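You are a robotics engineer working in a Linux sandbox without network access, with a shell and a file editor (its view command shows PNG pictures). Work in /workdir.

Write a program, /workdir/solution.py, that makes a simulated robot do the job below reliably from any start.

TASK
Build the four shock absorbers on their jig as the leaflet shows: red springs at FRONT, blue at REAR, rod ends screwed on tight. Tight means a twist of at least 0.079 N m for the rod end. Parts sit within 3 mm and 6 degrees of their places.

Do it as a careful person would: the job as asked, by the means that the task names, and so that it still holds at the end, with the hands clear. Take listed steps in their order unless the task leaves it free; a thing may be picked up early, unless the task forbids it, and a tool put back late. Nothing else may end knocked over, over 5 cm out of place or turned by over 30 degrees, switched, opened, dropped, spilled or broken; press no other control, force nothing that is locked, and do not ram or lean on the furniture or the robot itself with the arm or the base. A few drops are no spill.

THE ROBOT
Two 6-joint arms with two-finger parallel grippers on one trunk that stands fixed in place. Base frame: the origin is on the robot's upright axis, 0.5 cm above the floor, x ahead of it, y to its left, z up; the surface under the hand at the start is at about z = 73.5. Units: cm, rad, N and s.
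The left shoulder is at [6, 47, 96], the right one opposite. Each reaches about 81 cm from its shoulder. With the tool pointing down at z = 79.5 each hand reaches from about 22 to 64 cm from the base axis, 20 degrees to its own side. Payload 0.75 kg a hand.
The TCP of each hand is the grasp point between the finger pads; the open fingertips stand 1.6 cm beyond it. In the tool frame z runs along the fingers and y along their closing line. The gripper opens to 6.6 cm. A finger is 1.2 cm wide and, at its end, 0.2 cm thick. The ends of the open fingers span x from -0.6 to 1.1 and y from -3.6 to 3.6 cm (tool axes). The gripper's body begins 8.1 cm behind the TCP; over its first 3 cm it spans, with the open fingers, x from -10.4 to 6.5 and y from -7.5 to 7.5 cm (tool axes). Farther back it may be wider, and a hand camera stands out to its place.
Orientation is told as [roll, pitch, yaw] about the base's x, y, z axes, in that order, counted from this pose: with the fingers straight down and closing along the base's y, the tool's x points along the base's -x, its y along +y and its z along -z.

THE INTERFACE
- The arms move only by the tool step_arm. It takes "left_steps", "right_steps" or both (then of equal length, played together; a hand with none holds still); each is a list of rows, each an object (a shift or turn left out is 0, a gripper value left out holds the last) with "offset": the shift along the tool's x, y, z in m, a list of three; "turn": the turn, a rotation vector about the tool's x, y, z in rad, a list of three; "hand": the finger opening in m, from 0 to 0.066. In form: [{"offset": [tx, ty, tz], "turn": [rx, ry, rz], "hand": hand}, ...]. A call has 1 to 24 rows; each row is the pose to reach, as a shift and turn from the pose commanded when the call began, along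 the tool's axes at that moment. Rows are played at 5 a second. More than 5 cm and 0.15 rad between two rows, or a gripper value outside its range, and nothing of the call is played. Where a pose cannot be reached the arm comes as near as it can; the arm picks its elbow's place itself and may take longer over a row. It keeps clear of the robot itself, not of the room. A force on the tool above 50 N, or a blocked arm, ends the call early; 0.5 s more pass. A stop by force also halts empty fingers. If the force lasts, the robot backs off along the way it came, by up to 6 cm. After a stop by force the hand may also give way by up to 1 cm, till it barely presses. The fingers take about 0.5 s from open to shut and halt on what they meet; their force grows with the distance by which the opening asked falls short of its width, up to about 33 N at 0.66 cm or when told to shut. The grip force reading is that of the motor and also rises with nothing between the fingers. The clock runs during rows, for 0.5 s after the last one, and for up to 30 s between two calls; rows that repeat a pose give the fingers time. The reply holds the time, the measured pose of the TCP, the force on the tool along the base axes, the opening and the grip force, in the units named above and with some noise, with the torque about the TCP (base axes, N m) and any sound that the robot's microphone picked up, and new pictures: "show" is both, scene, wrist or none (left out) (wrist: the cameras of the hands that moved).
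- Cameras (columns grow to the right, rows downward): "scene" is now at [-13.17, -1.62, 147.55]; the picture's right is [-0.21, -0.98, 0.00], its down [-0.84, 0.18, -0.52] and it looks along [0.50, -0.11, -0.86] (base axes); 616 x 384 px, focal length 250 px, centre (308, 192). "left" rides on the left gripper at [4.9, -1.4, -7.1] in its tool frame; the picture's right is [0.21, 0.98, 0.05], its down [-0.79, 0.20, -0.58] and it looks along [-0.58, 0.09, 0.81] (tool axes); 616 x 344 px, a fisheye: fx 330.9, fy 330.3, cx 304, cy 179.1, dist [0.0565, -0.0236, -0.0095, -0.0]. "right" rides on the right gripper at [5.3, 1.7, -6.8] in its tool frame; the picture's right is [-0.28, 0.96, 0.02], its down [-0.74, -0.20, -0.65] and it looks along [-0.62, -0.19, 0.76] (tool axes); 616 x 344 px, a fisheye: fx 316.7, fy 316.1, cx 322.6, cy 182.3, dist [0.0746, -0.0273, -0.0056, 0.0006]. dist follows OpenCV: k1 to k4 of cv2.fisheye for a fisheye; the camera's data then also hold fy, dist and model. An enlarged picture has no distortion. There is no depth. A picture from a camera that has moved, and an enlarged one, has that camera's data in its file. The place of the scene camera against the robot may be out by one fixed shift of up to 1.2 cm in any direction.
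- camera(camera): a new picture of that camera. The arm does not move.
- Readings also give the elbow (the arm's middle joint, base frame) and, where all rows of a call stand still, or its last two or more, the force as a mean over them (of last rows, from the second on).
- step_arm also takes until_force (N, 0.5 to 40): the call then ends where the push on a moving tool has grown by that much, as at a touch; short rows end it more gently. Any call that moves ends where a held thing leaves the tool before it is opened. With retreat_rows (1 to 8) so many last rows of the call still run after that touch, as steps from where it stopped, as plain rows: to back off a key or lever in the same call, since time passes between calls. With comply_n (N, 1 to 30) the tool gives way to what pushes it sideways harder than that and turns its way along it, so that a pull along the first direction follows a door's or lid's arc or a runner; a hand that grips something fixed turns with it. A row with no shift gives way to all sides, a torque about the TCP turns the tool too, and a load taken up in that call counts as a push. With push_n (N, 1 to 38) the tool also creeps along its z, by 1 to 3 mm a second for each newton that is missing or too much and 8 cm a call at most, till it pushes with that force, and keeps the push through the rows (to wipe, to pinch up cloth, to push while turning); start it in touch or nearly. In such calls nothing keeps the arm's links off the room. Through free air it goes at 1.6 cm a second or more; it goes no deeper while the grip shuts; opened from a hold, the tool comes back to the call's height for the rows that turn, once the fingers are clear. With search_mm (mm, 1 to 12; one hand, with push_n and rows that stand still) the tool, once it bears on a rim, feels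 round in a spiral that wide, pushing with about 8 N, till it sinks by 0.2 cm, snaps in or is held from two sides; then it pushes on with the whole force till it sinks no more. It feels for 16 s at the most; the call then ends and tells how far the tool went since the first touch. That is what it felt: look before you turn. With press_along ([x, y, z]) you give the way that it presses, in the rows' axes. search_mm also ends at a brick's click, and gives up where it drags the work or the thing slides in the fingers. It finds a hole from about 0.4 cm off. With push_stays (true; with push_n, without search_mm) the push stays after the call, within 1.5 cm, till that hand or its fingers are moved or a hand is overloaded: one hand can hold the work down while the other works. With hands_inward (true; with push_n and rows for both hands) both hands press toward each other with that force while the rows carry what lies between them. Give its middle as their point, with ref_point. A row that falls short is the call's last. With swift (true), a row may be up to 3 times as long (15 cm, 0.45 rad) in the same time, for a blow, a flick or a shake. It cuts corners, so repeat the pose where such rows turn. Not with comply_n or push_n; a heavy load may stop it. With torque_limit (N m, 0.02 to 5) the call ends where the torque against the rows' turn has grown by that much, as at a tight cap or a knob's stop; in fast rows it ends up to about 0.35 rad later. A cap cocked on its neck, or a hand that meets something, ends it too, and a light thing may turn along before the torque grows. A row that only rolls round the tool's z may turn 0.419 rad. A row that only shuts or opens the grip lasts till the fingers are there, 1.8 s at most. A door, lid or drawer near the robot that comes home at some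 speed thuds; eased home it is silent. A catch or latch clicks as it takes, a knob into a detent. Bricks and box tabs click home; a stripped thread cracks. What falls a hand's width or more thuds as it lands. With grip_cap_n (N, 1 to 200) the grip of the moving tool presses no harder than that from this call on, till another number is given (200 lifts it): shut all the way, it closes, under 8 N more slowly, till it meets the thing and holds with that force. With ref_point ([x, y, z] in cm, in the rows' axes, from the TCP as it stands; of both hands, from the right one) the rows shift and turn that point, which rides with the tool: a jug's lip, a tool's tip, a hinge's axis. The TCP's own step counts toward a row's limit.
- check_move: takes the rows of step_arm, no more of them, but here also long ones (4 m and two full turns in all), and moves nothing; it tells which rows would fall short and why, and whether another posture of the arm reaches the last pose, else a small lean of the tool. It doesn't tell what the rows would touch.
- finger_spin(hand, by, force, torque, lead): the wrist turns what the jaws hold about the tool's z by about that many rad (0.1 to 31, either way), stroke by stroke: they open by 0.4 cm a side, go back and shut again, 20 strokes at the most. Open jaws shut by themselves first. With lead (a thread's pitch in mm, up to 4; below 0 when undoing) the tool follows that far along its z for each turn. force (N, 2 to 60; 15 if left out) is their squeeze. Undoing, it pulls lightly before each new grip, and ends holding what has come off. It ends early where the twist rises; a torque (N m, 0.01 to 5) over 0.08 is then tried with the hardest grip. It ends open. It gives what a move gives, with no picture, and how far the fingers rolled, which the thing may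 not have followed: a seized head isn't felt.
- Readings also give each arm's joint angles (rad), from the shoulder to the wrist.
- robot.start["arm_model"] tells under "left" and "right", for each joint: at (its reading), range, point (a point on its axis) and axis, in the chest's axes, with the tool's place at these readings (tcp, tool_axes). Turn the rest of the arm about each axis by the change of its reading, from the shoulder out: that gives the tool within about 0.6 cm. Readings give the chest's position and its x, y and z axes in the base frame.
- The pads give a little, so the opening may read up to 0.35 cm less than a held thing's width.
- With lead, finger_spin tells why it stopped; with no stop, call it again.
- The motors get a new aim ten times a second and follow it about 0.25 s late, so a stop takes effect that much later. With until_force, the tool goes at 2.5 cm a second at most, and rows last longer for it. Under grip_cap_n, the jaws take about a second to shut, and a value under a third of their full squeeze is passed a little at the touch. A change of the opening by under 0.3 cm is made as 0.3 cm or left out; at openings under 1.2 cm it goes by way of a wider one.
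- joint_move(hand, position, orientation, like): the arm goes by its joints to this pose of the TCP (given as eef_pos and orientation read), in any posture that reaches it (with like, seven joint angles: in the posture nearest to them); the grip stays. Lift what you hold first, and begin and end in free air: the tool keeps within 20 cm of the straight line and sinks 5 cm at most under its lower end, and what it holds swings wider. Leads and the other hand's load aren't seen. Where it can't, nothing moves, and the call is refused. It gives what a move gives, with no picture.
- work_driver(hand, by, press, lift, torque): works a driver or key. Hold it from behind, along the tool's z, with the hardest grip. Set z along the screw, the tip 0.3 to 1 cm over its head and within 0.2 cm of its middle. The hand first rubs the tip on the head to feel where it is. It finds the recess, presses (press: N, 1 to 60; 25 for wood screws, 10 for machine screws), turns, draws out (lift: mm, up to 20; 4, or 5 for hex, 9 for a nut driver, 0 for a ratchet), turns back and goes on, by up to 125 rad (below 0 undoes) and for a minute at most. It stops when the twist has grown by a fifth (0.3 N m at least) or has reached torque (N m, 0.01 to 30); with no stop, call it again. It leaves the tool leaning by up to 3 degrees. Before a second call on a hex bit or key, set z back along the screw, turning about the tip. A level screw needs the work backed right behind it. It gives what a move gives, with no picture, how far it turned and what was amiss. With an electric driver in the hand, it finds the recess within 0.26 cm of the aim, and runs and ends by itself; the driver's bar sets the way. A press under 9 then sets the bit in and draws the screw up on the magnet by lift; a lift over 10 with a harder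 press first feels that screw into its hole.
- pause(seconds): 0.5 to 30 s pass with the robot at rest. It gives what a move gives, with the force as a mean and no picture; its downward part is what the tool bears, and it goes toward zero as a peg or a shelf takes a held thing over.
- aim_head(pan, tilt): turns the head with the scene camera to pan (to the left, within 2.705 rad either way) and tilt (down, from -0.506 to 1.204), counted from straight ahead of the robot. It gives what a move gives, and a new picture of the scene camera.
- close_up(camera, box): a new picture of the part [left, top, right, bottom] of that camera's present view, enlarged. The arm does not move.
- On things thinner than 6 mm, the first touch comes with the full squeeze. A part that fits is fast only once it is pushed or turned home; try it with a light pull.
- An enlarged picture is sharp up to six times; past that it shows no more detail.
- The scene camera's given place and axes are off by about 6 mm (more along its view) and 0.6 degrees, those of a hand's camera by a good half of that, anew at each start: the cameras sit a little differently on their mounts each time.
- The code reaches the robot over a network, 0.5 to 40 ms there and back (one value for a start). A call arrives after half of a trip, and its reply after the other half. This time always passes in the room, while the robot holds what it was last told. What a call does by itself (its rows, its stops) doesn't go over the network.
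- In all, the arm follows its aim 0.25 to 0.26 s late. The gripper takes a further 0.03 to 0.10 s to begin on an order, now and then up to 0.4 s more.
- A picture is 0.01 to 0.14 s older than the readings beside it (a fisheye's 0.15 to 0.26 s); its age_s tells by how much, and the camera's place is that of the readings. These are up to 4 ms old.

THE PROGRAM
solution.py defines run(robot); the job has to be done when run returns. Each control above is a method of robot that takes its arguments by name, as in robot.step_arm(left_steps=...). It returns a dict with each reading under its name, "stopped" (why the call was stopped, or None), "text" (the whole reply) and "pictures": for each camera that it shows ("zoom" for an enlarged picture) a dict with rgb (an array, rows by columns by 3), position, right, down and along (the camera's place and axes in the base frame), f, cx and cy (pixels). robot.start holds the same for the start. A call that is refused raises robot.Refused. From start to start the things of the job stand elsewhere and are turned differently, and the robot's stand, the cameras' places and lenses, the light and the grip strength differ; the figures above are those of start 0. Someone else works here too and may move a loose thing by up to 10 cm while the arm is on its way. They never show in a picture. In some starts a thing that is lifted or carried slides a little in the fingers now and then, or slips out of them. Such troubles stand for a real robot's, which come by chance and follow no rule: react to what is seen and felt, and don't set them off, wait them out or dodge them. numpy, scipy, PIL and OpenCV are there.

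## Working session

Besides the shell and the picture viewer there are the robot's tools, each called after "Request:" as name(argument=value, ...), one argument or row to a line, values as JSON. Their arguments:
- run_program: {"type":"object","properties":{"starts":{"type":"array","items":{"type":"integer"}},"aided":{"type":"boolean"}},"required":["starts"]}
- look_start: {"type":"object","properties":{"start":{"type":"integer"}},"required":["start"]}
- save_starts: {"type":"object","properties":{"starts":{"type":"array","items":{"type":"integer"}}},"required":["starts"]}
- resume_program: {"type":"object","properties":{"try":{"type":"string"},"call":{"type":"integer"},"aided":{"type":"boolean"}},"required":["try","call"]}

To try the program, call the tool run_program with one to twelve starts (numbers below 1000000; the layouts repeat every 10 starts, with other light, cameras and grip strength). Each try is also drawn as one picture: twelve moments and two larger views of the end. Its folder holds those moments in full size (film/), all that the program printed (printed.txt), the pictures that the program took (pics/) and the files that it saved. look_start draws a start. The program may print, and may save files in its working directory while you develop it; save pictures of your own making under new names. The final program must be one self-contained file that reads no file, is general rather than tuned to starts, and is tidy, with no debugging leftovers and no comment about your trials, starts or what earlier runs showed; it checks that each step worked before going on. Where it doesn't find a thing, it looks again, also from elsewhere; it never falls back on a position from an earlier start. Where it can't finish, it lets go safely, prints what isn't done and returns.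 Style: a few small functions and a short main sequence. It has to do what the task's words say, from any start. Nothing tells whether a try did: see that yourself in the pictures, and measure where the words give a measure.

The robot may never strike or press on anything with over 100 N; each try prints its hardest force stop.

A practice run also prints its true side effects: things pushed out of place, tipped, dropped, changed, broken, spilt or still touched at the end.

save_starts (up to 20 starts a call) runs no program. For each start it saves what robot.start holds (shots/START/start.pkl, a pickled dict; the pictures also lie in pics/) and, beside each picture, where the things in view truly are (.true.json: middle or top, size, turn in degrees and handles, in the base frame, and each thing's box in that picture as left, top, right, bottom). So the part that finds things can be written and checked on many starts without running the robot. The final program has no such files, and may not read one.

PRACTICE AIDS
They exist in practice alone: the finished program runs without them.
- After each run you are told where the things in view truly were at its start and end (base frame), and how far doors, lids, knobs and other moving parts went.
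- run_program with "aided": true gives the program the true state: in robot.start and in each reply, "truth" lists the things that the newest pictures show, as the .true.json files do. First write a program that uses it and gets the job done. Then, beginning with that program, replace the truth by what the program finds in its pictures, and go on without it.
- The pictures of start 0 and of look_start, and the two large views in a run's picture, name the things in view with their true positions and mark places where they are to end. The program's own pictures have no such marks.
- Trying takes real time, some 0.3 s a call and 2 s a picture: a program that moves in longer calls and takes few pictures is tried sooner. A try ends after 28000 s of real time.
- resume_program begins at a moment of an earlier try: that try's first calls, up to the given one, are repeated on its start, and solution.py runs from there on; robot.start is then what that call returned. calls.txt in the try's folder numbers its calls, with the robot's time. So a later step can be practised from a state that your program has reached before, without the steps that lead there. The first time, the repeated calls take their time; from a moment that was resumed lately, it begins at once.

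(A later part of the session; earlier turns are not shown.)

```bash
cd /workdir && sed -n 275,335p src/78_fitting.py; cat dev/t23.py; cat dev/ed.py; cat mk.sh; cat dev/m5.py
```

```text
            bench.stacks[socket].append(seat.at(spun(seat.pose, -FIRST_TURN * (shape is ROD_END))))
    if shape is ROD_END:
        bench.park(other)
        turn_about(arm, goal, mouth[:3, 3], FIRST_TURN, 0.12)
    else:
        arm.slide(raised(goal, -0.2), 0.5, free=False)
        print("  down", slide, (arm.tool - goal)[:3, 3])  # dev
        if (arm.tool - goal)[2, 3] > 0.2:
            wiggle(arm, raised(goal, -0.2), 0.2)
            print("  down wiggle", (arm.tool - goal)[:3, 3])  # dev
    tip = mouth[2, 3] + (ROD_TIP - MOUTH_HEIGHTS[shape]) * bench.scale
    steadied = shape is COLLAR and steady(bench, arm, socket, goal, tip)
    leave(arm, seat, 10 if shape is COLLAR and covers_rod(bench, goal) else 4)
    if steadied:
        leave(other, rod_of(bench, socket), 6)
    check_seat(bench, arm if steadied or shape is ROD_END else other, socket, THREAD_LENGTH * (shape is ROD_END))


# ---------------------------------------------------------------- screwing

PITCH, THREAD_LENGTH, STROKE = 0.07, 0.4, np.pi / 2
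# The fingers squeeze so gently that the rod end forces them open at about three times the twist asked for.
SCREWING_SQUEEZE = 14
TIGHT = 0.079  # N m


def plan_strokes(bench, part):
    """The arm and its pose from which the rod end is most easily given a quarter turn."""
    options = []
    for arm in bench.arms:
        room = bench.room(arm, opening(part), bench.things([part]))
        for azimuth, lean in grid(AZIMUTHS, np.arange(-0.9, 1.3, 0.3)):
            tools = [hand_at(part, azimuth - angle, lean, PINCHES[ROD_END][0]) for angle in np.linspace(0, STROKE, 5)]
            cost = strain(arm, room, [backed(tools[0], 6), *tools, backed(tools[-1], 3)])
            cost += sum(norm(tool - tools[0]) < 0.7 for tool in bench.tried_grasps)
            options.append((cost + 0.2 * abs(lean - 0.1) + 0.5 * abs(wrap(azimuth, STROKE)), arm, tools[0]))
    cost, arm, tool = least(options)
    if cost == np.inf:
        raise Setback("no hand has room to turn the rod end")
    return arm, tool


def stroke(arm, tool, axis, steps, limit):
    """Gives the gripped rod end a quarter turn. Returns early, with True, if it twists back harder than the limit."""
    width = arm.width
    for angle in np.linspace(0, STROKE, steps + 1)[1:]:
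        try:
            turn_about(arm, tool, axis, angle, 0.3)
        except Setback:
            if arm.width > width - 0.2:  # else the fingers have only slipped from the narrow sides to the faces
                raise
        if arm.twist > limit and arm.width > width - 0.05:
            return True
    return width < 0.8 and arm.width > width + 0.25


def tighten(bench, socket):
    """Screws the rod end down until its twist is felt or forces the fingers open."""
    cup, part = bench.stacks[socket][-2:]
    arm, start = plan_strokes(bench, part)
    bench.tried_grasps.append(start)
from lib import *
import os
for run in sys.argv[1:]:
    if not os.path.exists('/workdir/runs/'+run+'/log.pkl'): continue
    R,C=load(run); M=[r for r in R if r['tag']=='mark']
    for m,nx in zip(M,M[1:]+[dict(call=9999)]):
        if not m['name'].startswith('screw'): continue
        b=bench_at([m],m['name']); k=int(m['name'][-1]); part=b.stacks[k][-1]
        cs=[c for c in C if m['call']<c[0]<=nx['call']]; G=[i for i,c in enumerate(cs) if c[2].get('grip_cap_n',200)<100]
        if len(G)<5: continue
        a=b.arms['right_steps' in cs[G[0]][2]]; Z=[];Q=[]
        for n,i in enumerate(G[:-1][:20]):
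            row=[]
            for c in cs[i-1:i+3]:
                a.note(c[3]); row.append(apply(a.tool,(.35,0,1.25))-part.point(1.85)-UP*max(.4-.07*n/4,0)); Q.append(a.posture)
            Z.append(row)
        Z=np.array(Z); d=Z[:,2]-Z[:,1]
        print(run[4:],k,a.side[0],'lean %3d'%np.degrees(np.pi-tilt(a.tool)),'q2 %.2f q4 %.2f'%(Q[1][2],Q[1][4]),'dq',(Q[2]-Q[1])[:3].round(2),'z',np.median(Z[:,:,2],0).round(2),'min %.2f'%Z[:,1,2].min(),'lift %.2f'%d[:,2].max(),'side %.2f %.2f'%(norm(Z[:,0,:2],axis=1).max(),norm(d[:,:2],axis=1).max()))
import glob
def P(p): return p if '/' in p else glob.glob('/workdir/src/%s*.py'%p)[0]
def sub(p,*pairs):
    p=P(p); s=open(p).read()
    for a,b in zip(pairs[::2],pairs[1::2]):
        assert s.count(a)==1,(p,a,s.count(a)); s=s.replace(a,b)
    open(p,'w').write(s)
def cut(p,a,b,new):
    p=P(p); s=open(p).read(); i=s.index(a); j=s.index(b,i) if b else len(s); open(p,'w').write(s[:i]+new+s[j:])
#!/bin/sh
cd /workdir && cat src/[0-8]*.py dev/spy.py "$@" > solution.py
LIMIT=4000; IDLE=200
def main(robot):
    job(robot); print('! done')
```

```bash
cd /workdir && cat src/75_handling.py
```

```text
# ---------------------------------------------------------------- taking, leaving and passing parts

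def look_at(arm, thing, radius):
    return arm.look(thing.middle, max(0.45 * thing.shape.height, 1.6) * thing.scale + radius + 0.4)


def expect(found, share):
    if share < FAIRLY:
        raise Setback(f"the {found.shape.name} is not where it was expected")
    return found


def drawn_toward(found, expected, camera, share):
    """The find, moved along the line of sight by a share of the way to the expected distance."""
    ray = unit(found.middle - camera[:3, 3])
    return found.shifted(share * ray * (ray @ (expected.middle - found.middle)))


def sight(arm, thing, radius, others=()):
    """The thing where this hand camera sees it. The distance that the picture tells is trusted only in part."""
    lean = 0.05 if thing.shape is ROD else 0.002
    turn = 0.1 if thing.shape is ROD_END or np.sin(tilt(thing.pose)) > 0.5 else 0.0005
    found = expect(*look_at(arm, thing, radius).find(thing, radius, [arm.fingers, *others], 0.6 * radius,
                                                     sigma=(1, 1, 1, lean, lean, turn), centre=thing.middle))
    if thing.shape is ROD:
        found = thing.shifted(found.point(ROD.height) - thing.point(ROD.height))
    return drawn_toward(found, thing, arm.camera, 0.3)


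def find_resting(bench, view, part, others):
    """The part as it rests or leans in a view from close by, and its score."""
    colours, fits = Colours(view), []

    def fitted(guess, play):
        guess, _ = view.find(guess, 0.3, others, 1, sigma=(0.5, 0.5, 0.5, play, play, 0.15), centre=guess.middle)
        guess, share = view.fit(guess, others, 8, (0.5, 0.5, 0.5, play, play, 0.15), guess.middle)
        return guess, colours.score(guess, share)

    for rests, play in (USUAL_RESTS[part.shape], 0.03), (LEANING_RESTS, 0.15):
        guesses = guesses_at(bench, view, part.shape, view.project(part.middle), resting_poses(part.shape, rests))
        guesses = best_first((guess, colours.score(guess, share)) for guess, share in best_first(guesses)[:200])
        fits += [fitted(guess, play) for guess, _ in guesses[:15]]
        fits += [fitted(guess.at(moved(guess.pose, turn=turn, about=guess.middle)), play)
                 for guess, _ in best_first(fits)[:3] for turn in np.r_[np.eye(3), -np.eye(3)] * (play, play, 0.15)]
        if best_first(fits)[0][1] > LEAST_SCORES[part.shape] + 0.25:
            break
    return best_first(fits)[0]


def examine(bench, part):
    """Looks at a loose rod end from close by, as the overview is too coarse to tell how it lies."""
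    arm = min(bench.arms, key=lambda arm: norm(arm.shoulder - part.middle))
    bench.watch(arm, part.middle, (heading(arm.shoulder - part.middle), 0.7, 18), [bench.other(arm).posture])
    view = look_at(arm, part, 2)
    found, score = find_resting(bench, view, part, [arm.fingers])
    rec("examine", view=pack(view), thing=pt(part), found=pt(found), share=score, cam=arm.side)  # dev
    print("examine", part.middle, found.middle - part.middle, np.degrees([tilt(part.pose), tilt(found.pose), norm(rotvec(inv(part.pose) @ found.pose))]).round(), round(score, 2), SPY.n)  # dev
    bench.loose.remove(part)
    bench.loose += distinct([(found, score)], bench.parts(), LEAST_SCORES[ROD_END] - 0.1)
    bench.examined.append(found)
    return found


def find_held(view, part, radius, others, may_tilt=True):
    """The held part as the view shows it. It counts as tilted in the fingers only if that fits clearly better."""
    straight, share = view.find(part, radius, others, sigma=(0.2, 0.2, 0.2, 0.0005, 0.0005, 0.005), centre=part.middle)
    tilted, better = view.fit(straight, others, 16, (0.1, 0.1, 0.1, 0.1, 0.1, 0.05), straight.middle)
    return (tilted, better) if may_tilt and better > share + 0.12 / part.shape.height else (straight, share)


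def check_grip(arm):
    if arm.width < SHUT:
        name, arm.load = arm.load.shape.name, None
        raise Setback(f"the {name} is not in the {arm.side} hand")


def find_between(view, part, fingers):
    """The held part wherever it has slid or swung to between the fingers, and how well it shows."""
    axes, pinch = fingers.pose[:3, :3], apply(fingers.pose, PINCH)
    hinges = np.array([axes[:, 1], np.cross(axes[:, 1], part.pose[:3, 2])])
    part = part.shifted(axes[:, 1] * (axes[:, 1] @ part.pose[:3, :2] @ apply(inv(part.pose), pinch)[:2]))

    def fits(reach, swings, leans, play):
        shifts = grid(span(reach, 0.1), [0], span(reach, 0.1)) @ axes.T
        guesses = best_first(view.best_shift(part.at(moved(part.pose, turn=turn, about=pinch)), shifts, 4, [fingers])
                             for turn in grid(swings, leans) @ hinges)
        return [view.fit(guess, [fingers], 8, (0.2, 0.2, 0.2, play, play, 0.01), pinch) for guess, _ in guesses[:8]]

    def merit(fit):
        change = fit[0].pose @ inv(part.pose)
        return (fit[1] - 0.08 * norm(apply(change, pinch) - pinch)
                - min(4 * norm(rotvec(change)), 0.12) / part.shape.height - 0.1 * norm(rotvec(change)))

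    far = 0.8 + 0.2 * part.shape.height
    return max(fits(0.3, [0], [0], 0.0005) + fits(far, [0], [0], 0.0005)
               + fits(0.4, span(0.2, 0.05), span(0.1, 0.05), 0.04) + fits(far, np.sinh(span(3, 0.25)) / 7, [0], 0.04), key=merit)


def inspect_load(arm):
    """Finds how the part sits in the fingers."""
    check_grip(arm)
    view = look_at(arm, arm.held, 0.8)
    held, share = find_between(view, arm.held, arm.fingers)
    rec("load", view=pack(view), thing=pt(arm.held), found=pt(held), share=share, cam=arm.side, others=[pt(arm.fingers)])  # dev
    if norm(held.middle - arm.held.middle) > .2 or tilt(inv(held.pose) @ arm.held.pose) > .04 or share < .5: print("  load moved", held.middle - arm.held.middle, np.degrees(tilt(inv(held.pose) @ arm.held.pose)).round(), round(share, 2), SPY.n)  # dev
    if share > FAINTLY:
        arm.hold(held)


def within_reach(arm, tool):
    """The pose, swung about the fingertips as little as the arm needs to reach it."""
    for angles in sorted(grid(span(0.25, 0.05), span(0.15, 0.05)), key=norm):
        frame = moved(tool, turn=angles @ [tool[:3, 1], UP], about=apply(tool, PINCH))
        if all(arm.inverse(backed(frame, distance), arm.posture) is not None for distance in (2.5, 1, -0.1)):
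            return frame
    return tool


def come_up(bench, arm, thing, tool, others=()):
    """Brings the hand to a pose by the thing, looking at the thing on the way. Returns the thing as it was seen."""
    hand = inv(thing.pose) @ tool
    bench.go(arm, backed(tool, 6))
    arm.rest()
    thing = sight(arm, thing, 1.6, others)
    for distance in (2.5, 1.5, 1):
        arm.slide(backed(within_reach(arm, thing.pose @ hand), distance))
        before, thing = thing, sight(arm, thing, 0.8, others)
        if norm(thing.middle - before.middle) < 0.25:
            break
        print("  sight moved", thing.middle - before.middle, SPY.n)  # dev
    arm.settle(within_reach(arm, thing.pose @ hand))
    return thing


def take(bench, arm, part, grasp, others=()):
    arm.open(opening(part))
    first = part  # dev
    part = come_up(bench, arm, part, hand_at(part, *grasp), others)
    miss = (arm.tool - hand_at(part, *grasp))[:3, 3]  # dev
    arm.grip(0, grip_cap_n=200)
    print("take", arm.side, part.shape.name, np.degrees(grasp[:2]).round(), grasp[2], part.middle, "off", part.middle - first.middle, "miss", miss, arm.width, "q2 %.2f" % arm.posture[2], SPY.n)  # dev
    arm.hold(part)
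    check_grip(arm)


def headroom(bench, part):
    """How far the part has to rise to be clear of the stack that it is on."""
    tips = [stack[0].point(ROD_TIP + 1.5) - part.point(0) for stack in bench.stacks if stack]
    return max((tip[2] for tip in tips if norm(tip[:2]) < 3), default=0)


def pick(bench, arm, part, grasp):
    try:
        take(bench, arm, part, grasp)
        bench.loose = [other for other in bench.loose if other is not part]
        arm.slide(raised(arm.tool, max(headroom(bench, part), 3)))
        inspect_load(arm)
    except Setback:
        bench.tried_grasps.append(hand_at(part, *grasp))
        bench.doubted.append(part)
        raise


def leave(arm, part, distance=4):
    """Lets go of the part and backs away from it."""
    arm.load = None
    arm.grip(opening(part))
    arm.slide(backed(arm.tool, distance), 1.5)


def free_spots(bench, radius):
    """Places on the table with so much room round them, the handiest first."""
    obstacles = np.vstack([thing.balls for thing in bench.things()])
    places = sorted(grid(np.arange(26, 47, 4), span(24, 4), [bench.table]), key=lambda place: norm(place[:2] - (34, 0)))
    return [place for place in places
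            if bench.on_top(place - (radius - 1.5, 0, 0)) and gap(np.array([[*place, radius]]), obstacles) > 0]


def placings(bench, arm, place, angle):
    """Costs and poses for putting the held part down at the place so tilted, with the fingers closing level."""
    part, room = arm.load, bench.room(arm, opening(arm.load), bench.things())
    for flip, turn in grid([0, np.pi] if angle else [0], AZIMUTHS):
        frame = resting_pose(part.shape, angle, flip - heading(inv(part.pose)[:, 1]), turn)
        frame = pose(place + frame[:3, 3] * bench.scale - part.at(frame).middle * (1, 1, 0), frame[:3, :3])
        yield strain(arm, room, approach(carrying(arm, frame))), frame


def plan_station(bench, arm, wishes, angle=0):
    """The cost and the pose for putting the held part on a free spot so tilted, to be taken up again as wished."""
    spots, options = free_spots(bench, 3.5), [(np.inf, None)]
    for place in spots[:20:5] if angle else spots:
        choices = cheaper_than(least(options)[0], placings(bench, arm, place, angle))[:24 if angle else 1]
        if choices:
            parts = [arm.load.at(frame) for cost, frame in choices if cost < choices[0][0] + 0.3][::2]
            cost, _, part, _ = plan_fetch(bench, parts, wishes)
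            options.append((choices[0][0] + cost, part and part.pose))
        if least(options)[0] < min(wish.min() for wish in wishes.values()) + 0.1 * len(options):
            break
    return least(options)


def put_down(bench, arm, frame):
    bench.go(arm, raised(carrying(arm, frame), 3))
    arm.rest()
    inspect_load(arm)
    arm.settle(raised(carrying(arm, frame), 0.5))
    arm.slide(raised(carrying(arm, frame), -0.25), 0.25, free=False)
    print("put down", arm.side, frame[:3, 3], (arm.held.pose - frame)[:3, 3], SPY.n)  # dev
    part = arm.load.at(moved(frame, (arm.held.pose - frame)[:3, 3] * (1, 1, 0)))
    leave(arm, part)
    sight(arm, part, 0.8)
    bench.loose.append(part.seen_as(ROD_END, ON_ITS_FACE) if part.shape is LYING_ROD_END else part)


def set_aside(bench, arm):
    """Puts the held part on a free spot, as nearly in a way that it can rest as the grasp allows."""
    shape, options = arm.load.shape, [(np.inf, None)]
    tilts = [1.63] if shape is DAMPER else [0, FLAT, np.pi, 0.4, 2.7, 1.2, 2.2]
    for place, rank in itertools.product(free_spots(bench, 3 + 0.3 * shape.height)[:12:4], range(len(tilts))):
        options += [(cost + rank, frame) for cost, frame in placings(bench, arm, place, tilts[rank])]
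    if least(options)[1] is None:
        raise Setback(f"there is no place for the {shape.name}")
    put_down(bench, arm, least(options)[1])


def meeting_place(bench):
    return np.array([34, -2, bench.table + 13])


def offers(bench, arm):
    """Costs and poses for holding out the part between the arms, best upright."""
    room, place = bench.room(arm, opening(arm.load), bench.things(), arm.load), meeting_place(bench)
    tools = [carrying(arm, pose(place, rot_z(turn))) for turn in AZIMUTHS]
    tools += [spun(pose(place + 3 * UP, leaning(np.pi - turn * arm.outward, lean)), roll)
              for turn, lean, roll in grid([0.6, 1.2, 1.8], [0.5, 1, 1.5], span(1.6, 0.8))]
    costs = [(strain(arm, room, [tool, backed(tool, 7)]) + 0.3 * (1 + tool[1, 2] * arm.outward)
              + 0.5 * tilt(tool @ arm.load.pose), tool) for tool in tools if tool[1, 2] * arm.outward < 0]
    return cheaper_than(WORST, costs)


def watch_load(view, arm, shift, others=()):
    """The held part, how well it shows and the fingers, in a view of the other hand's camera."""
    shift = shift + view.offset([arm.held.shifted(shift), arm.fingers.shifted(shift)], 1.5, others)
    expected, fingers = arm.held.shifted(shift), arm.fingers.shifted(shift)
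    held, share = find_held(view, expected, 0.4, [fingers, *others])
    if share < CLEARLY:
        slid, better = find_between(view, expected, fingers)
        held, share = (slid, better) if better > max(share + 0.1, CLEARLY) else (held, share)
    if share > CLEARLY:
        arm.hold(drawn_toward(held, expected, view.camera, 1).shifted(-shift))
    return held, share, fingers


def find_eye(view, damper, others):
    """The damper's eye, whichever way it is turned, and how well it shows."""
    eye, sigma = Thing(EYE, damper.pose, damper.scale), (0.5, 0.5, 0.5, 0.02, 0.02, 0.15)
    eye, _ = best_first(view.find(eye.at(spun(eye.pose, turn)), 2, others, 0.6, sigma=sigma) for turn in AZIMUTHS[:12:4])[0]
    return best_first(view.fit(eye.at(spun(eye.pose, turn)), others, 5, sigma) for turn in AZIMUTHS[:12])[0]


def sight_eye(arm, camera):
    """Has the other hand's camera tell which way the eye of the held damper is turned."""
    view = camera.look(arm.held.point(1.5), 3.2)
    _, _, fingers = watch_load(view, arm, np.zeros(3))
    eye, share = find_eye(view, arm.held, [fingers])
    turn = wrap(heading((inv(arm.held.pose) @ eye.pose)[:, 0]), np.pi)
    rec("eye", view=pack(view), found=pt(eye), share=share, cam=camera.side)  # dev
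    print("  eye", np.degrees(turn).round(), round(share, 2), SPY.n)  # dev
    if share > FAINTLY:
        arm.load = arm.load.at(spun(arm.load.pose, turn))


def read_eye(bench, arm):
    """Shows the held damper's eye to the other hand."""
    other, choices = bench.other(arm), offers(bench, arm)
    if choices:
        bench.go(arm, choices[0][1])
    bench.watch(other, arm.held.point(1), (heading(other.shoulder - arm.held.middle), 0.0, 21), [arm.posture])
    inspect_load(arm)
    sight_eye(arm, other)


def plan_hand_over(bench, giver, wishes):
    """The cost, the giver's pose and the taker's grasp for passing the part through the air."""
    taker, best = bench.other(giver), (np.inf, None, None)
    for cost, tool in offers(bench, giver):
        part = giver.load.at(tool @ giver.load.pose)
        hands = [giver.body(giver.inverse(tool), width) for width in (giver.width, opening(part))]
        room = bench.room(taker, opening(part), bench.things() + hands)
        for height in PINCHES[part.shape]:
            more, grasp = plan_pick(taker, room, part, height, wishes[taker, height] + cost, best[0])
            best = least([best, (more, tool, grasp)])
    return best


def hand_over(bench, giver, tool, grasp):
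    taker = bench.other(giver)
    bench.go(giver, tool)
    giver.rest()
    inspect_load(giver)
    take(bench, taker, giver.held, grasp, [giver.fingers])
    leave(giver, giver.load, 7)
    inspect_load(taker)
```

```bash
cd /workdir/dev && export OMP_NUM_THREADS=1 OPENBLAS_NUM_THREADS=1; timeout 250 python3 t23.py $(ls ../runs | grep '^056')
```

```text
start72 1 r lean  34 q2 0.86 q4 1.13 dq [ 0.3  -0.17  0.31] z [0.19 0.2  0.22 0.21] min 0.08 lift 0.12 side 0.27 0.30
start72 2 r lean  17 q2 1.19 q4 0.89 dq [ 0.11  0.21 -0.39] z [0.07 0.08 0.06 0.08] min -0.03 lift 0.05 side 0.29 0.31
start72 0 l lean  34 q2 0.77 q4 1.01 dq [ 0.29  0.01 -0.01] z [0.13 0.13 0.18 0.18] min -0.01 lift 0.10 side 0.25 0.25
start72 3 r lean   0 q2 1.07 q4 1.26 dq [ 0.01 -0.02  0.03] z [-0.19 -0.19 -0.01  0.04] min -0.25 lift 0.32 side 0.29 0.31
start73 1 l lean  34 q2 0.86 q4 1.01 dq [ 0.3  -0.04  0.08] z [0.03 0.03 0.   0.02] min -0.11 lift 0.03 side 0.28 0.36
start73 2 r lean  34 q2 0.74 q4 1.33 dq [ 0.27 -0.32  0.59] z [-0.16 -0.12 -0.1  -0.1 ] min -0.30 lift 0.39 side 0.36 0.30
start73 0 l lean  17 q2 0.85 q4 1.21 dq [ 0.15 -0.08  0.14] z [0.12 0.15 0.11 0.11] min 0.02 lift 0.08 side 0.26 0.27
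start73 3 r lean   0 q2 0.86 q4 1.34 dq [-0.01 -0.02  0.04] z [-0.2  -0.2  -0.03 -0.01] min -0.30 lift 0.27 side 0.18 0.29
start74 1 r lean  34 q2 0.82 q4 1.02 dq [ 0.3   0.03 -0.05] z [0.03 0.05 0.01 0.06] min -0.04 lift -0.01 side 0.23 0.32
start74 2 r lean  34 q2 0.94 q4 1.18 dq [ 0.31 -0.2   0.36] z [0.33 0.34 0.31 0.36] min 0.22 lift 0.02 side 0.31 0.34
start74 0 l lean  34 q2 0.76 q4 1.19 dq [ 0.3  -0.16  0.29] z [ 0.02 -0.01  0.01  0.01] min -0.10 lift 0.04 side 0.28 0.29
start74 3 r lean   0 q2 0.90 q4 1.37 dq [-0.   -0.02  0.04] z [ 0.05  0.03  0.02 -0.01] min -0.07 lift 0.01 side 0.13 0.14
start75 1 r lean  34 q2 0.71 q4 1.03 dq [ 0.29  0.02 -0.04] z [0.12 0.12 0.12 0.11] min -0.00 lift 0.05 side 0.35 0.34
start75 2 r lean  34 q2 1.17 q4 0.75 dq [ 0.31  0.12 -0.23] z [0.03 0.06 0.04 0.06] min 0.01 lift 0.04 side 0.28 0.24
start75 0 l lean  34 q2 0.77 q4 1.15 dq [ 0.3  -0.15  0.29] z [0.03 0.06 0.02 0.06] min -0.02 lift 0.02 side 0.24 0.26
start75 3 r lean  17 q2 1.12 q4 1.01 dq [ 0.17  0.03 -0.05] z [0.07 0.05 0.07 0.1 ] min -0.00 lift 0.07 side 0.18 0.30
start77 1 r lean  17 q2 1.17 q4 0.93 dq [ 0.14  0.14 -0.25] z [-0.59 -0.56 -0.17 -0.12] min -0.78 lift 0.65 side 0.26 0.22
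start77 2 r lean   0 q2 1.01 q4 1.29 dq [ 0.   -0.02  0.04] z [-0.19 -0.18 -0.21 -0.14] min -0.26 lift 0.02 side 0.14 0.22
start77 0 r lean  34 q2 1.25 q4 0.66 dq [ 0.3   0.22 -0.41] z [0.17 0.19 0.19 0.19] min 0.11 lift 0.01 side 0.24 0.35
start77 3 r lean   0 q2 1.16 q4 1.23 dq [ 0.01 -0.02  0.03] z [-0.11 -0.11 -0.15 -0.1 ] min -0.21 lift 0.02 side 0.23 0.21
start78 1 r lean  34 q2 0.71 q4 1.17 dq [ 0.3  -0.15  0.29] z [0.19 0.19 0.17 0.21] min 0.10 lift 0.10 side 0.16 0.24
start78 2 r lean  17 q2 0.84 q4 1.24 dq [ 0.15 -0.1   0.18] z [-0.12 -0.05 -0.08 -0.1 ] min -0.14 lift 0.02 side 0.25 0.19
start78 0 l lean  34 q2 0.86 q4 0.95 dq [ 0.3   0.06 -0.11] z [0.12 0.16 0.18 0.19] min 0.05 lift 0.06 side 0.30 0.24
start78 3 r lean   0 q2 0.94 q4 1.32 dq [ 0.   -0.03  0.04] z [-0.    0.01  0.01  0.03] min -0.09 lift 0.09 side 0.07 0.11
start79 1 l lean  34 q2 0.86 q4 0.98 dq [ 0.3 -0.   0. ] z [-0.01 -0.01 -0.    0.01] min -0.08 lift 0.05 side 0.28 0.24
start79 2 r lean  34 q2 0.92 q4 0.96 dq [ 0.31 -0.    0.  ] z [0.26 0.27 0.19 0.23] min 0.16 lift -0.02 side 0.23 0.29
start79 0 l lean  34 q2 0.86 q4 1.25 dq [ 0.29 -0.27  0.5 ] z [0.08 0.07 0.06 0.06] min -0.04 lift 0.06 side 0.27 0.18
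start79 3 r lean  16 q2 0.84 q4 1.25 dq [ 0.14 -0.12  0.23] z [-0.09 -0.06 -0.09 -0.08] min -0.18 lift 0.03 side 0.23 0.32
start80 1 r lean  34 q2 0.72 q4 1.10 dq [ 0.3  -0.1   0.19] z [0.01 0.01 0.03 0.07] min -0.03 lift 0.04 side 0.32 0.24
start80 2 r lean  17 q2 0.86 q4 1.20 dq [ 0.16 -0.07  0.13] z [-0.24 -0.19 -0.2  -0.19] min -0.25 lift 0.04 side 0.23 0.19
start80 0 l lean  34 q2 0.96 q4 1.04 dq [ 0.31 -0.09  0.18] z [-0.04  0.   -0.05 -0.02] min -0.06 lift 0.02 side 0.25 0.27
start80 3 r lean   0 q2 0.96 q4 1.30 dq [-0.   -0.02  0.03] z [-0.17 -0.18 -0.16 -0.14] min -0.26 lift 0.05 side 0.24 0.19
start82 1 r lean  34 q2 0.86 q4 1.14 dq [ 0.31 -0.17  0.31] z [0.07 0.07 0.05 0.04] min -0.02 lift 0.01 side 0.22 0.27
start82 2 r lean  17 q2 1.16 q4 0.92 dq [ 0.14  0.14 -0.26] z [-0.4  -0.37 -0.13 -0.1 ] min -0.50 lift 0.42 side 0.42 0.33
start82 0 l lean  34 q2 0.78 q4 1.01 dq [ 0.3   0.01 -0.01] z [0.35 0.35 0.37 0.35] min 0.13 lift 0.13 side 0.38 0.23
start82 3 r lean   0 q2 1.05 q4 1.26 dq [-0.   -0.03  0.04] z [-0.06 -0.05 -0.07 -0.07] min -0.20 lift 0.02 side 0.18 0.24
start87 1 r lean  17 q2 1.14 q4 0.98 dq [ 0.16  0.07 -0.13] z [0.17 0.2  0.18 0.18] min 0.05 lift 0.02 side 0.30 0.46
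start87 2 r lean   0 q2 0.98 q4 1.31 dq [-0.01 -0.02  0.03] z [-0.11 -0.1  -0.13 -0.08] min -0.20 lift 0.01 side 0.23 0.29
start87 0 r lean  34 q2 1.24 q4 0.66 dq [ 0.3   0.22 -0.4 ] z [-0.    0.02 -0.04 -0.04] min -0.10 lift 0.00 side 0.28 0.31
start87 3 r lean   0 q2 1.16 q4 1.23 dq [ 0.01 -0.02  0.03] z [-0.03 -0.05 -0.09 -0.07] min -0.12 lift 0.00 side 0.31 0.25
```

```bash
cd /workdir/dev && ls ../runs/056_start81; grep -n "screw 3" -A6 ../runs/056_start81/log.txt | cut -c1-400 | head -30; cat c.py
```

```text
calls.txt
film
film.png
log.txt
pics
printed.txt
solution.py
315:-- screw 3 call 1429 t 1864
316-(1.32 1.29 0.21) (0.99 0.96 0.20) (1.41 1.41 0.17) Setback: the rod end is not on its rod
317-Traceback (most recent call last):
318-  File "solution.py", line 2157, in persist
319-    put_on(bench, shape, socket, attempt, search_anew)
320-    ~~~~~~^^^^^^^^^^^^^^^^^^^^^^^^^^^^^^^^^^^^^^^^^^^^
321-  File "solution.py", line 2132, in put_on
# c.py run from to
from lib import *
R,C=load(sys.argv[1])
for n,name,kw,r in C:
    if int(sys.argv[2])<=n<=int(sys.argv[3]):
        s=kw.get('hand') or next((k[:-6] for k in kw if k.endswith('_steps')),None)
        if s is None: print(n,name,round(r['clock'],1),r.get('left_width'),r.get('right_width')); continue
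        extra=[l for l in r['text'].split('\n') if not any(l.startswith(k) for k in ('clock','left_','right_','chest','head'))]
        print(n,name[:5],s[0],len(kw.get(s+'_steps',())),round(r['clock'],1),r[s+'_eef_pos'],'w',r[s+'_width'],r[s+'_grip_force'],'F',r[s+'_force'],r[s+'_ft_torque'][2],' '.join(extra)[:int(sys.argv[4]) if len(sys.argv)>4 else 60])
```

```bash
cd /workdir/dev && sed -n 1425,1455p ../runs/056_start81/calls.txt | cut -c1-330; sed -n 300,315p ../runs/056_start81/log.txt | cut -c1-250; cat ../src/70_grasps.py | head -70
```

```text
1425 1858.2 s joint_move
1426 1861.5 s step_arm
1427 1862.6 s step_arm
1428 1864.3 s step_arm
1429 1864.4 s close_up
1430 1866.0 s joint_move
1431 1869.3 s joint_move
1432 1870.3 s pause
1433 1870.3 s close_up
1434 1872.2 s step_arm
1435 1872.2 s close_up
1436 1874.2 s step_arm
1437 1876.3 s step_arm
1438 1878.2 s step_arm
1439 1879.5 s step_arm
1440 1881.6 s step_arm
1441 1882.7 s step_arm
1442 1884.6 s step_arm
1443 1886.8 s step_arm
1444 1889.0 s step_arm
1445 1890.1 s step_arm
1446 1892.0 s step_arm
1447 1893.3 s step_arm
1448 1895.4 s step_arm
1449 1896.3 s step_arm
1450 1898.2 s step_arm
1451 1899.9 s step_arm
1452 1901.0 s pause
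1453 1902.0 s pause
1454 1903.1 s step_arm
1455 1905.0 s step_arm
seat rod end 0 [-0.02 -0.01  0.32] 0.63 0.57 1293
-- screw 0 call 1293 t 1650
(1.35 1.32 0.19) (0.60 0.60 0.21) (1.29 1.29 0.17) (0.60 0.60 0.14) (1.32 1.29 0.19) (0.60 0.60 0.19) (1.32 1.32 0.19) (0.60 0.60 0.16) (1.29 1.29 0.19) (0.60 0.60 0.18) (1.29 1.29 0.17) (0.60 0.60 0.19) (1.29 1.29 0.18) (0.60 0.60 0.18) (1.32 1.32 0
seat rod end 0 [-0.01 -0.   -0.03] 0.7 0.7 1390
-- rod end 3 try 0 call 1390 t 1817
fetch rod end 2.68
take right rod end [22. 92.] 1.85 [ 51.3  -22.48  75.49] off [ 0.15  0.08 -0.2 ] miss [ 0.16 -0.04  0.22] 0.57 q2 1.14 1401
  load moved [-0.2   0.1   0.28] 0.0 0.74 1403
  plan right 3 0.16 1.03
-- ready rod end 3 call 1403 t 1833
    l [-0.14  0.02  1.44] 0.69 0.83 [-1. -0.]    r [-0.15  0.02  1.43] 0.73 0.0 [-1. -0.]  => [-0.14  0.02  1.44] err [ 0.04  0.05 -0.03] 1415
    l [0.09 0.04 0.53] 0.66 0.82 [ 0. -0.]    r [0.1  0.01 0.54] 0.75 0.86 [ 0. -0.]  => [0.11 0.03 0.53] err [-0.06  0.06 -0.  ] 1420
  peck [-0.02 -0.03 -0.48]
    l [-0.03 -0.02 -0.46] 0.77 0.83 [-1.  1.]    r [ 0.01 -0.03 -0.47] 0.63 0.74 [-1.  1.]  => [ 0.   -0.04 -0.47] err [-0.06  0.06 -0.01] 1423
seat rod end 3 [-0.01 -0.01  0.33] 0.79 0.79 1429
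-- screw 3 call 1429 t 1864
# ---------------------------------------------------------------- choosing grasps
# A grasp pinches a part on its axis. It is an azimuth, a lean and a height in the part's frame.

LEANS = span(3.0, 0.15)
FINE_OFFSETS = grid([0, np.pi / 24], [0, 0.05, -0.05])
GRASP_AXES = np.stack([leaning(*angles) for angles in grid(AZIMUTHS, LEANS)], 1)
# For each kind of part: its width, how far the fingertips reach past the pinch, and the heights to pinch it at.
WIDTHS = {DAMPER: 2.0, ROD: 0.4, COLLAR: 2.86, RED_SPRING: 2.6, BLUE_SPRING: 2.6, CUP: 2.8, ROD_END: 1.35,
          LYING_ROD_END: 2.4}
BITES = {DAMPER: 0.5, ROD: 0.7, COLLAR: 0.3, RED_SPRING: 0.7, BLUE_SPRING: 0.7, CUP: 0.35, ROD_END: 0.35,
         LYING_ROD_END: 0.35}
PINCHES = {DAMPER: (5.9, 3.25), COLLAR: (0.45,), RED_SPRING: (3.4, 0.9, 5.3), BLUE_SPRING: (3.4, 0.9, 5.3),
           CUP: (0.55,), ROD_END: (1.85, 0.4), LYING_ROD_END: (0.45,)}
PINCH = (0.35, 0, 1.1)  # between the fingertips, in the tool frame
WORST = 3.0


def opening(part):
    return WIDTHS[part.shape] * part.scale + (0.9 if part.shape in (ROD_END, LYING_ROD_END) else 1.3)


def backed(tool, distance):
    return tool @ pose(-distance * UP)


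def spun(frame, angle):
    return frame @ pose(rotation=rot_z(angle))


def hand_at(part, azimuth, lean, height):
    """The tool pose of a grasp."""
    axes = part.pose[:3, :3] @ leaning(azimuth, lean)
    return pose(part.point(height) - axes @ (0.35 - 0.3 * axes[2, 0], 0, 1.6 - BITES[part.shape]), axes)


def carrying(arm, frame):
    """The tool pose that brings the held part to the pose."""
    return frame @ inv(arm.load.pose)


def least(options):
    """The option that begins with the least cost."""
    return min(options, key=lambda option: option[0])


def cheaper_than(limit, options):
    return sorted((option for option in options if option[0] < limit), key=lambda option: option[0])


def penalty(margin):
    return max(1 / margin - 1, 0.0) if margin > 0.1 else np.inf


def strain(arm, room, tools):
    """How hard a path is at its worst: 0 unless near a joint's limit, a straight joint or an obstacle."""
    q, worst = None, 0.0
    for tool in tools:
        before, q = q, arm.inverse(tool, q)
        if q is None or worst == np.inf or before is not None and before[4] * q[4] < 0:
            return np.inf
        angles, whirl = q - arm.offsets, 0 if before is None else abs(q[3] - before[3])
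        margins = (np.min(np.minimum(angles - arm.low, arm.high - angles) / LEEWAY) - 0.25,
                   min(abs(q[4]), abs(angles[4])) / 0.2 - 0.25, 2.4 - 2 * whirl, room(q))
        worst = max(worst, sum(map(penalty, margins)) + 1.5 * max(0.75 - q[2], 0))
    return worst


def approach(tool):
    return [backed(tool, 6), tool, backed(tool, 3), raised(tool, 3)]
```

```bash
cd /workdir/dev && grep -n "disturbed" *.py | cut -c1-220; cat res.py; cat m6.py; cat tidy.py; python3 tidy.py
```

```text
lib.py:96:    b.disturbed=set(); b.examined=[]; b.doubted=[]; b.tried_grasps=[]; b.tight=[]; b.top=s['top']; b.clutter=ut(s['clutter']); b.strips=[ut(p) for p in s['strips']]; return b
sim.py:35:    b=world(s); b.disturbed=set(); b.examined=[]; b.doubted=[]; b.tried_grasps=[]; b.tight=[]; b.fixtures.append(ROBOT_DECK); r=Fake(20+s); b.arms=[Arm(r,k) for k in ('left','right')]
spy.py:44:    b.disturbed = set(); b.examined = []; b.doubted = []; b.tried_grasps = []; b.tight = [x[-1] for k, x in enumerate(b.stacks) if k in s.get("tight", ())]; b.top = s['top']; b.clutter = ut(s['clutter']); b.str
# usage: res.py runprefix markname -> dev/state.py
import sys,pickle,glob,zlib,base64
d=sorted(glob.glob('/workdir/runs/'+sys.argv[1]+'*/log.pkl'))[-1]; R,C=pickle.load(open(d,'rb'))
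m=[r for r in R if r['tag']=='mark' and r['name']==sys.argv[2]][int(sys.argv[3]) if len(sys.argv)>3 else 0]; s=pickle.loads(m['state'])
for l in [s['lens']]+[a['lens'] for a in s['arms']]: l['rgb']=None
open('/workdir/dev/state.py','w').write('STATE=%r\n'%base64.b64encode(zlib.compress(pickle.dumps(s))))
print('try',d.split('/')[-2],'call',s['n'])
LIMIT=240; IDLE=100
def main(robot):
    b = restore(robot, STATE); b.stacks[3].clear()
    overview(b); print('!', [(p.middle, np.degrees(tilt(p.pose)).round()) for p in b.loose_parts(DAMPER)])
    up = [p for p in b.loose_parts(DAMPER) if tilt(p.pose) < 1]; b.fixtures += up; b.loose = [p for p in b.loose if p not in up]
    put_on(b, DAMPER, 3, 4, False); print('! done')
import glob,re,ast
text=''
for f in sorted(glob.glob('/workdir/src/[0-8]*.py')):
    text+=''.join(l for l in open(f) if not l.rstrip().endswith('# dev')).rstrip('\n')+'\n\n\n'
text=re.sub(r'\n{4,}','\n\n\n',text).rstrip('\n')+'\n'
tree=ast.parse(text)
import builtins
defined=set(dir(builtins))
for n in ast.walk(tree):
    if isinstance(n,(ast.FunctionDef,ast.ClassDef)): defined.add(n.name)
    elif isinstance(n,ast.Name) and isinstance(n.ctx,ast.Store): defined.add(n.id)
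    elif isinstance(n,ast.arg): defined.add(n.arg)
    elif isinstance(n,ast.alias): defined.add((n.asname or n.name).split('.')[0])
    elif isinstance(n,ast.ExceptHandler) and n.name: defined.add(n.name)
used={n.id for n in ast.walk(tree) if isinstance(n,ast.Name) and isinstance(n.ctx,ast.Load)}
attrs={n.attr for n in ast.walk(tree) if isinstance(n,ast.Attribute)}
print('undefined',used-defined,'unused',defined-set(dir(builtins))-used-attrs)
print('long',[(i+1,len(l)) for i,l in enumerate(text.split('\n')) if len(l)>120], 'lines',text.count('\n'))
open('/workdir/solution.py','w').write(text)
undefined set() unused {'_', 'run', '__init__'}
long [(245, 121), (820, 121), (821, 125), (928, 122), (1338, 129), (1492, 124), (1586, 125), (1725, 122), (1750, 135), (1754, 121), (1905, 123), (1980, 123)] lines 2154
```

```bash
cd /workdir && for n in 245 820 821 928 1338 1492 1586 1725 1750 1754 1905 1980; do sed -n "${n}p" solution.py; done; echo; cat src/55_survey.py
```

```text
SOCKET = Shape("socket", [block_edges(SOCKET_BLOCKS[0][0], SOCKET_HEIGHT / 2 * UP)], [tube(1, 0, 1)], [(0, 0, 0.3, 1.9)])
USUAL_RESTS = dict.fromkeys(COUNTS, [UPRIGHT]) | {CUP: [UPRIGHT, (np.pi, 0)], ROD_END: [UPRIGHT, (FLAT, 0), (1.5, 1.57)]}
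FALLEN_RESTS = dict.fromkeys(COUNTS, [LYING]) | {DAMPER: [(1.63, 0)], ROD_END: [(1.2, 0), (2.2, 0), (1.6, 0.8), (1.6, -0.8)]}
        fits = [refine(colours, part, known) for part, _ in best_first(guesses_at(bench, view, shape, pixel, frames))[:5]]
               + fits(0.4, span(0.2, 0.05), span(0.1, 0.05), 0.04) + fits(far, np.sinh(span(3, 0.25)) / 7, [0], 0.04), key=merit)
    eye, _ = best_first(view.find(eye.at(spun(eye.pose, turn)), 2, others, 0.6, sigma=sigma) for turn in AZIMUTHS[:12:4])[0]
    best = 1.2 + 0.5 * abs(tool[:, 1] @ bench.jig.pose[:, 1]) + 4 * norm(tool[:2, 2]) if covers_rod(bench, tool) else 8, None
    postures = [q for q in (arm.inverse(tool, arm.posture) for tool in (*path[1:3], backed(path[2], 4))) if q is not None]
    turns = grid(span(0.4, 0.2), span(0.4, 0.2), [0]) / seat.shape.height if seat.shape is not ROD_END else np.outer(AZIMUTHS[:12], UP)
    fits = [(guess, share - 0.1) for guess, share in fits] + [view.find(part, 0.5, others, sigma=[0.1] * 3 + [0.02] * 3)]
            found += search(bench, colours, shape, USUAL_RESTS[shape]) + search(bench, colours, shape, FALLEN_RESTS[shape])
        later, unbuilt = (plan_fetch(bench, [part], wishes, bench.things(bench.parts()) + more)[0] for more in (built, []))

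# ---------------------------------------------------------------- finding the parts

COUNTS = {DAMPER: 4, RED_SPRING: 2, BLUE_SPRING: 2, CUP: 4, COLLAR: 4, ROD_END: 4}
LEAST_SCORES = {DAMPER: 0.76, RED_SPRING: 0.72, BLUE_SPRING: 0.72, CUP: 0.98, COLLAR: 0.92, ROD_END: 0.82}
# The tilts and rolls at which the parts usually rest, and those at which they may after a fall.
UPRIGHT, LYING = (0, 0), (np.pi / 2, 0)
USUAL_RESTS = dict.fromkeys(COUNTS, [UPRIGHT]) | {CUP: [UPRIGHT, (np.pi, 0)], ROD_END: [UPRIGHT, (FLAT, 0), (1.5, 1.57)]}
FALLEN_RESTS = dict.fromkeys(COUNTS, [LYING]) | {DAMPER: [(1.63, 0)], ROD_END: [(1.2, 0), (2.2, 0), (1.6, 0.8), (1.6, -0.8)]}
LEANING_RESTS = grid([0.4, 0.8, 1.1, 1.4, 1.7, 2.0, 2.3, 2.7], np.arange(6) * np.pi / 6)
TABLE_MAP = np.arange(18, 90, 0.5), np.arange(-78, 58, 0.5)
BEHIND_DECK = 7  # the robot's own deck hides so much of the table's near side from the head


class Colours:
    """Masks, at half size, of where a picture has the colour of each kind of part, judged against the table."""

    def __init__(self, view):
        self.view, small, (red, green, blue) = view, cv2.pyrDown(view.rgb) + 2.0, tints(view)
        self.yellowness = np.log(small[..., 0] / small[..., 2])
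        yellow = (red - blue > 0.25) & (green - blue > 0.15)
        dark = closed((green < -0.4) & (2 * red - blue < -0.8) & (blue - red < 1), 7)
        _, labels, stats, _ = cv2.connectedComponentsWithStats(dark)
        pixel = 2 * norm(view.on_level(view.size / 2, ROUGH_TABLE) - view.camera[:3, 3]) / view.focal
        self.masks = {DAMPER: closed(yellow & (green < -0.2), 7), CUP: closed(yellow, 7),
                      RED_SPRING: closed((red - green > 0.35) & (red + blue - 2 * green > 0.2), 15),
                      BLUE_SPRING: closed((blue - red > 0.75) & (blue > -0.3), 15),
                      COLLAR: closed((blue - red > 0.1) & (blue > -0.4), 17),
                      ROD_END: dark * (stats[labels, cv2.CC_STAT_AREA] * pixel ** 2 < 17)}
        steps = cv2.morphologyEx(np.dstack([red, green, blue]), cv2.MORPH_GRADIENT, np.ones((3, 3)))
        self.rough = closed(steps.max(2) > 0.2, 9)

    def sample(self, image, points):
        columns, rows = np.clip(self.view.project(points) // 2, 0, np.array(image.shape[::-1]) - 1).astype(int).T
        return image[rows, columns]

    def cover(self, things, margin=0):
        """The mask of what the things cover."""
        mask = np.zeros_like(self.rough)
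        for thing in things:
            hull = cv2.convexHull(np.round(self.view.project(self.view.outline(thing)[0]) / 2).astype(np.int32))
            cv2.polylines(cv2.fillConvexPoly(mask, hull, 1), [hull], True, 1, 2 * margin + 1)
        return mask

    def spots(self, shape, known):
        """Pixels all over the unexplained patches of the part's colour, from the likeliest on."""
        mask = cv2.pyrDown((self.masks[shape] > self.cover(known, 1)).astype(np.float32))
        response = (mask > 0.5) * (1 + cv2.GaussianBlur(mask, (0, 0), 2.5) - cv2.GaussianBlur(mask, (0, 0), 6))
        for _ in range(400):
            _, best, _, pixel = cv2.minMaxLoc(response)
            if best > 0:
                cv2.circle(response, pixel, int(4 + shape.height), 0, -1)
                yield 4 * np.array(pixel)

    def score(self, part, share):
        """The share of its outline that is seen, and half as much for a patch of its colour that has this outline."""
        mask, inside = self.masks[part.shape], self.cover([part])
        patch = mask & self.cover([part], 10)
        return share + 0.5 * cv2.countNonZero(patch & inside) / (cv2.countNonZero(patch | inside) + 1)


def resting_pose(shape, angle, roll, turn):
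    """The pose of the shape so tilted, rolled and turned, with its lowest point on the level 0."""
    axes = rot_z(turn) @ rot([angle, 0, 0]) @ rot_z(roll)
    across = np.sqrt(1.0001 - (shape.edges[:, 3:6] @ axes[2]) ** 2)
    lowest = np.min(shape.edges[:, :3] @ axes[2] - np.abs(shape.edges[:, 6]) * across)
    return pose((STAND_FLOOR * (shape is DAMPER and not angle) - lowest) * UP, axes)


def resting_poses(shape, rests):
    return [resting_pose(shape, angle, roll, turn) for angle, roll in rests
            for turn in AZIMUTHS[:24 if np.sin(angle) > 0.1 else 12 if shape is ROD_END else 1]]


def refine(colours, part, known):
    """The resting part fitted to the picture, and its score, which is lower if little of it is in view."""
    view, near = colours.view, [thing for thing in known if norm(thing.middle - part.middle) < 10]
    steps = span(part.shape.height * np.sin(tilt(part.pose)) // 3, 1)  # a long part's turn has to be found finely
    turned = [part.at(moved(part.pose, turn=step * AZIMUTHS[1] / len(steps) * UP, about=part.middle)) for step in steps]
    shifts = grid(span(0.5, 0.07), span(0.35, 0.07), [0])
    part, _ = best_first(view.best_shift(guess, shifts, 1, near) for guess in turned)[0]
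    part, share = view.fit(part, near, 2, (0.3, 0.3, 0.01, 0.005, 0.005, 0.1), part.middle)
    shown, whole = (view.shows(view.project(view.outline(part, others)[0])) for others in (near, ()))
    return part, colours.score(part, share * min(1, 0.3 + shown.sum() / len(whole)))


def guesses_at(bench, view, shape, pixel, frames):
    """The part in each of the resting poses, placed over the pixel, with how well it meets the picture's edges."""
    point, across = view.on_level(pixel, bench.table + 1.6)[0], span(0.9 + 0.25 * shape.height, 0.13)
    ray, shifts, guesses = point - view.camera[:3, 3], grid(across, across, [0]), []
    square_to_ray = np.linalg.svd(ray[None])[2][1:].T
    for frame in frames:
        part = Thing(shape, pose(frame[:3, 3] * bench.scale + bench.floor(point) * UP, frame[:3, :3]), bench.scale)
        part = part.shifted(view.on_level(pixel, part.middle[2])[0] - part.middle)
        beside = cdist(shifts @ square_to_ray, (point - part.balls[:, :3]) @ square_to_ray) - part.balls[:, 3]
        guesses.append(view.best_shift(part, shifts[beside.min(1) < 0.8], max(2, int(0.13 * view.focal / norm(ray)))))
    return guesses


def distinct(found, known, least):
    """The finds with at least that score, the best first, that keep out of each other and of the known parts."""
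    parts = []
    for part, score in best_first(found):
        if score > least and all(gap(part.balls, other.balls) > -0.7 for other in known + parts):
            parts.append(part)
    return parts


def search(bench, colours, shape, rests):
    """What may be missing parts of this shape in the picture, with scores. Failed picks lower a place's score."""
    view, frames, known, found = colours.view, resting_poses(shape, rests), bench.parts(), []
    sockets = [Thing(SOCKET, bench.jig.pose @ pose(place * bench.scale), bench.scale) for place in SOCKET_PLACES]
    pixels = [pixel for pixel in colours.spots(shape, known + sockets)
              if any(map(bench.on_top, view.on_level(pixel, bench.table + 2) + [(0, 0, 0), (BEHIND_DECK, 0, 0)]))]
    for pixel in pixels[:25 + 100 // len(frames)]:
        fits = [refine(colours, part, known) for part, _ in best_first(guesses_at(bench, view, shape, pixel, frames))[:5]]
        found += [(part, score - 0.07 * bench.doubts(part)) for part, score in fits]
        if len(distinct(found, known, LEAST_SCORES[shape] + 0.12)) >= bench.missing(shape):
            break
    SCORES.extend((p, dict(found)[p]) for p in distinct(found, known, 0))  # dev
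    return found


def adopt(bench, shape, found):
    bench.loose += distinct(found, bench.parts(), LEAST_SCORES[shape])[:bench.missing(shape)]


def find_strip(bench, view):
    places = np.array([place for place in grid(*TABLE_MAP, [bench.table]) if bench.on_top(place)])
    places = places[cdist(places, bench.jig.balls[:, :3]).min(1) > 3]
    strips = [Thing(STRIP, pose(places.mean(0), rot_z(turn)), bench.scale) for turn in np.arange(0, np.pi, 0.07)]
    guesses = [view.best_shift(strip, places - places.mean(0), 5, (), 40) for strip in strips]
    fits = [view.find(strip, 1, sigma=(1, 1, 1, 0.001, 0.001, 0.1)) for strip, _ in best_first(guesses)[:8]]
    strip, share = best_first(fits)[0]
    strip = strip.at(pose(view.on_level(view.project(strip.point(0)), bench.table)[0], strip.pose[:3, :3]))
    print("strip", strip.pose[:3, 3], np.array([f[1] for f in fits]))  # dev
    return [strip] if share > 0.45 else []


def table_top(bench, colours):
    """A map of the table as far as it shows: its wood is more yellow than the leaflets and the jig's plate."""
    yellowness = colours.sample(colours.yellowness, grid(*TABLE_MAP, [bench.table])).reshape(len(TABLE_MAP[0]), -1)
    plate = colours.sample(colours.yellowness, apply(bench.jig.pose, grid([2.8], span(12, 1), [0])))
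    wood = yellowness > (np.median(plate) + np.median(yellowness[10:90, 60:200])) / 2
    outlines, _ = cv2.findContours(1 - closed(~wood, 3), cv2.RETR_EXTERNAL, cv2.CHAIN_APPROX_SIMPLE)
    top = cv2.fillPoly(np.zeros(wood.shape, np.uint8), [max(outlines, key=cv2.contourArea)], 1)
    return binary_fill_holes(closed(top, 11))


def leaflets(bench):
    """Balls along the boards that lean back from where the table's far side is hidden."""
    ends = TABLE_MAP[0][len(bench.top) - 1 - bench.top[::-1].argmax(0)]
    inner = [i for i in range(3, len(ends) - 3) if 58 < ends[i] < 84 and np.ptp(ends[i - 3:i + 4]) < 3]
    return obstacle([(ends[i] + 2 + 0.5 * height, TABLE_MAP[1][i], bench.table + height, 1.8)
                     for i in inner if i % 4 == 0 or i - 1 not in inner or i + 1 not in inner
                     for height in range(1, 30, 3)])


def clutter(bench, colours):
    """Balls on all else that lies on the table."""
    rough = colours.rough > colours.cover([bench.jig, *bench.strips, *bench.parts()], 7)
    rough = cv2.dilate(1 - closed(~rough, 2), np.ones((9, 9)))
    points = grid(TABLE_MAP[0][::3], TABLE_MAP[1][::3], [bench.table + 0.9])
    found = (colours.sample(rough, points) > 0) & binary_erosion(bench.top, iterations=4)[::3, ::3].ravel()
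    return obstacle([(*point, 1.1) for point in points[found]])


def survey(bench, view):
    """Looks for the loose parts in the overview. One that shows nowhere may be hidden where it was."""
    colours = Colours(view)
    if bench.top is None:
        bench.top = table_top(bench, colours)
        bench.fixtures.append(leaflets(bench))
    if not any(view.fit(strip, reach=2)[1] > 0.45 for strip in bench.strips):
        bench.strips = find_strip(bench, view)
    bench.loose = [part for part in bench.loose if part not in bench.doubted]
    unseen = [part for part in bench.loose if refine(colours, part, bench.parts([part]))[1] < LEAST_SCORES[part.shape]]
    bench.loose = [part for part in bench.loose if part not in unseen]
    for shape, rests in itertools.product(COUNTS, (USUAL_RESTS, FALLEN_RESTS)):
        if bench.missing(shape):
            hidden = [(part, LEAST_SCORES[shape] + 0.05) for part in unseen if part.shape is shape]
            adopt(bench, shape, search(bench, colours, shape, rests[shape]) + hidden)
    bench.clutter = clutter(bench, colours)


SCORES = []  # dev
```

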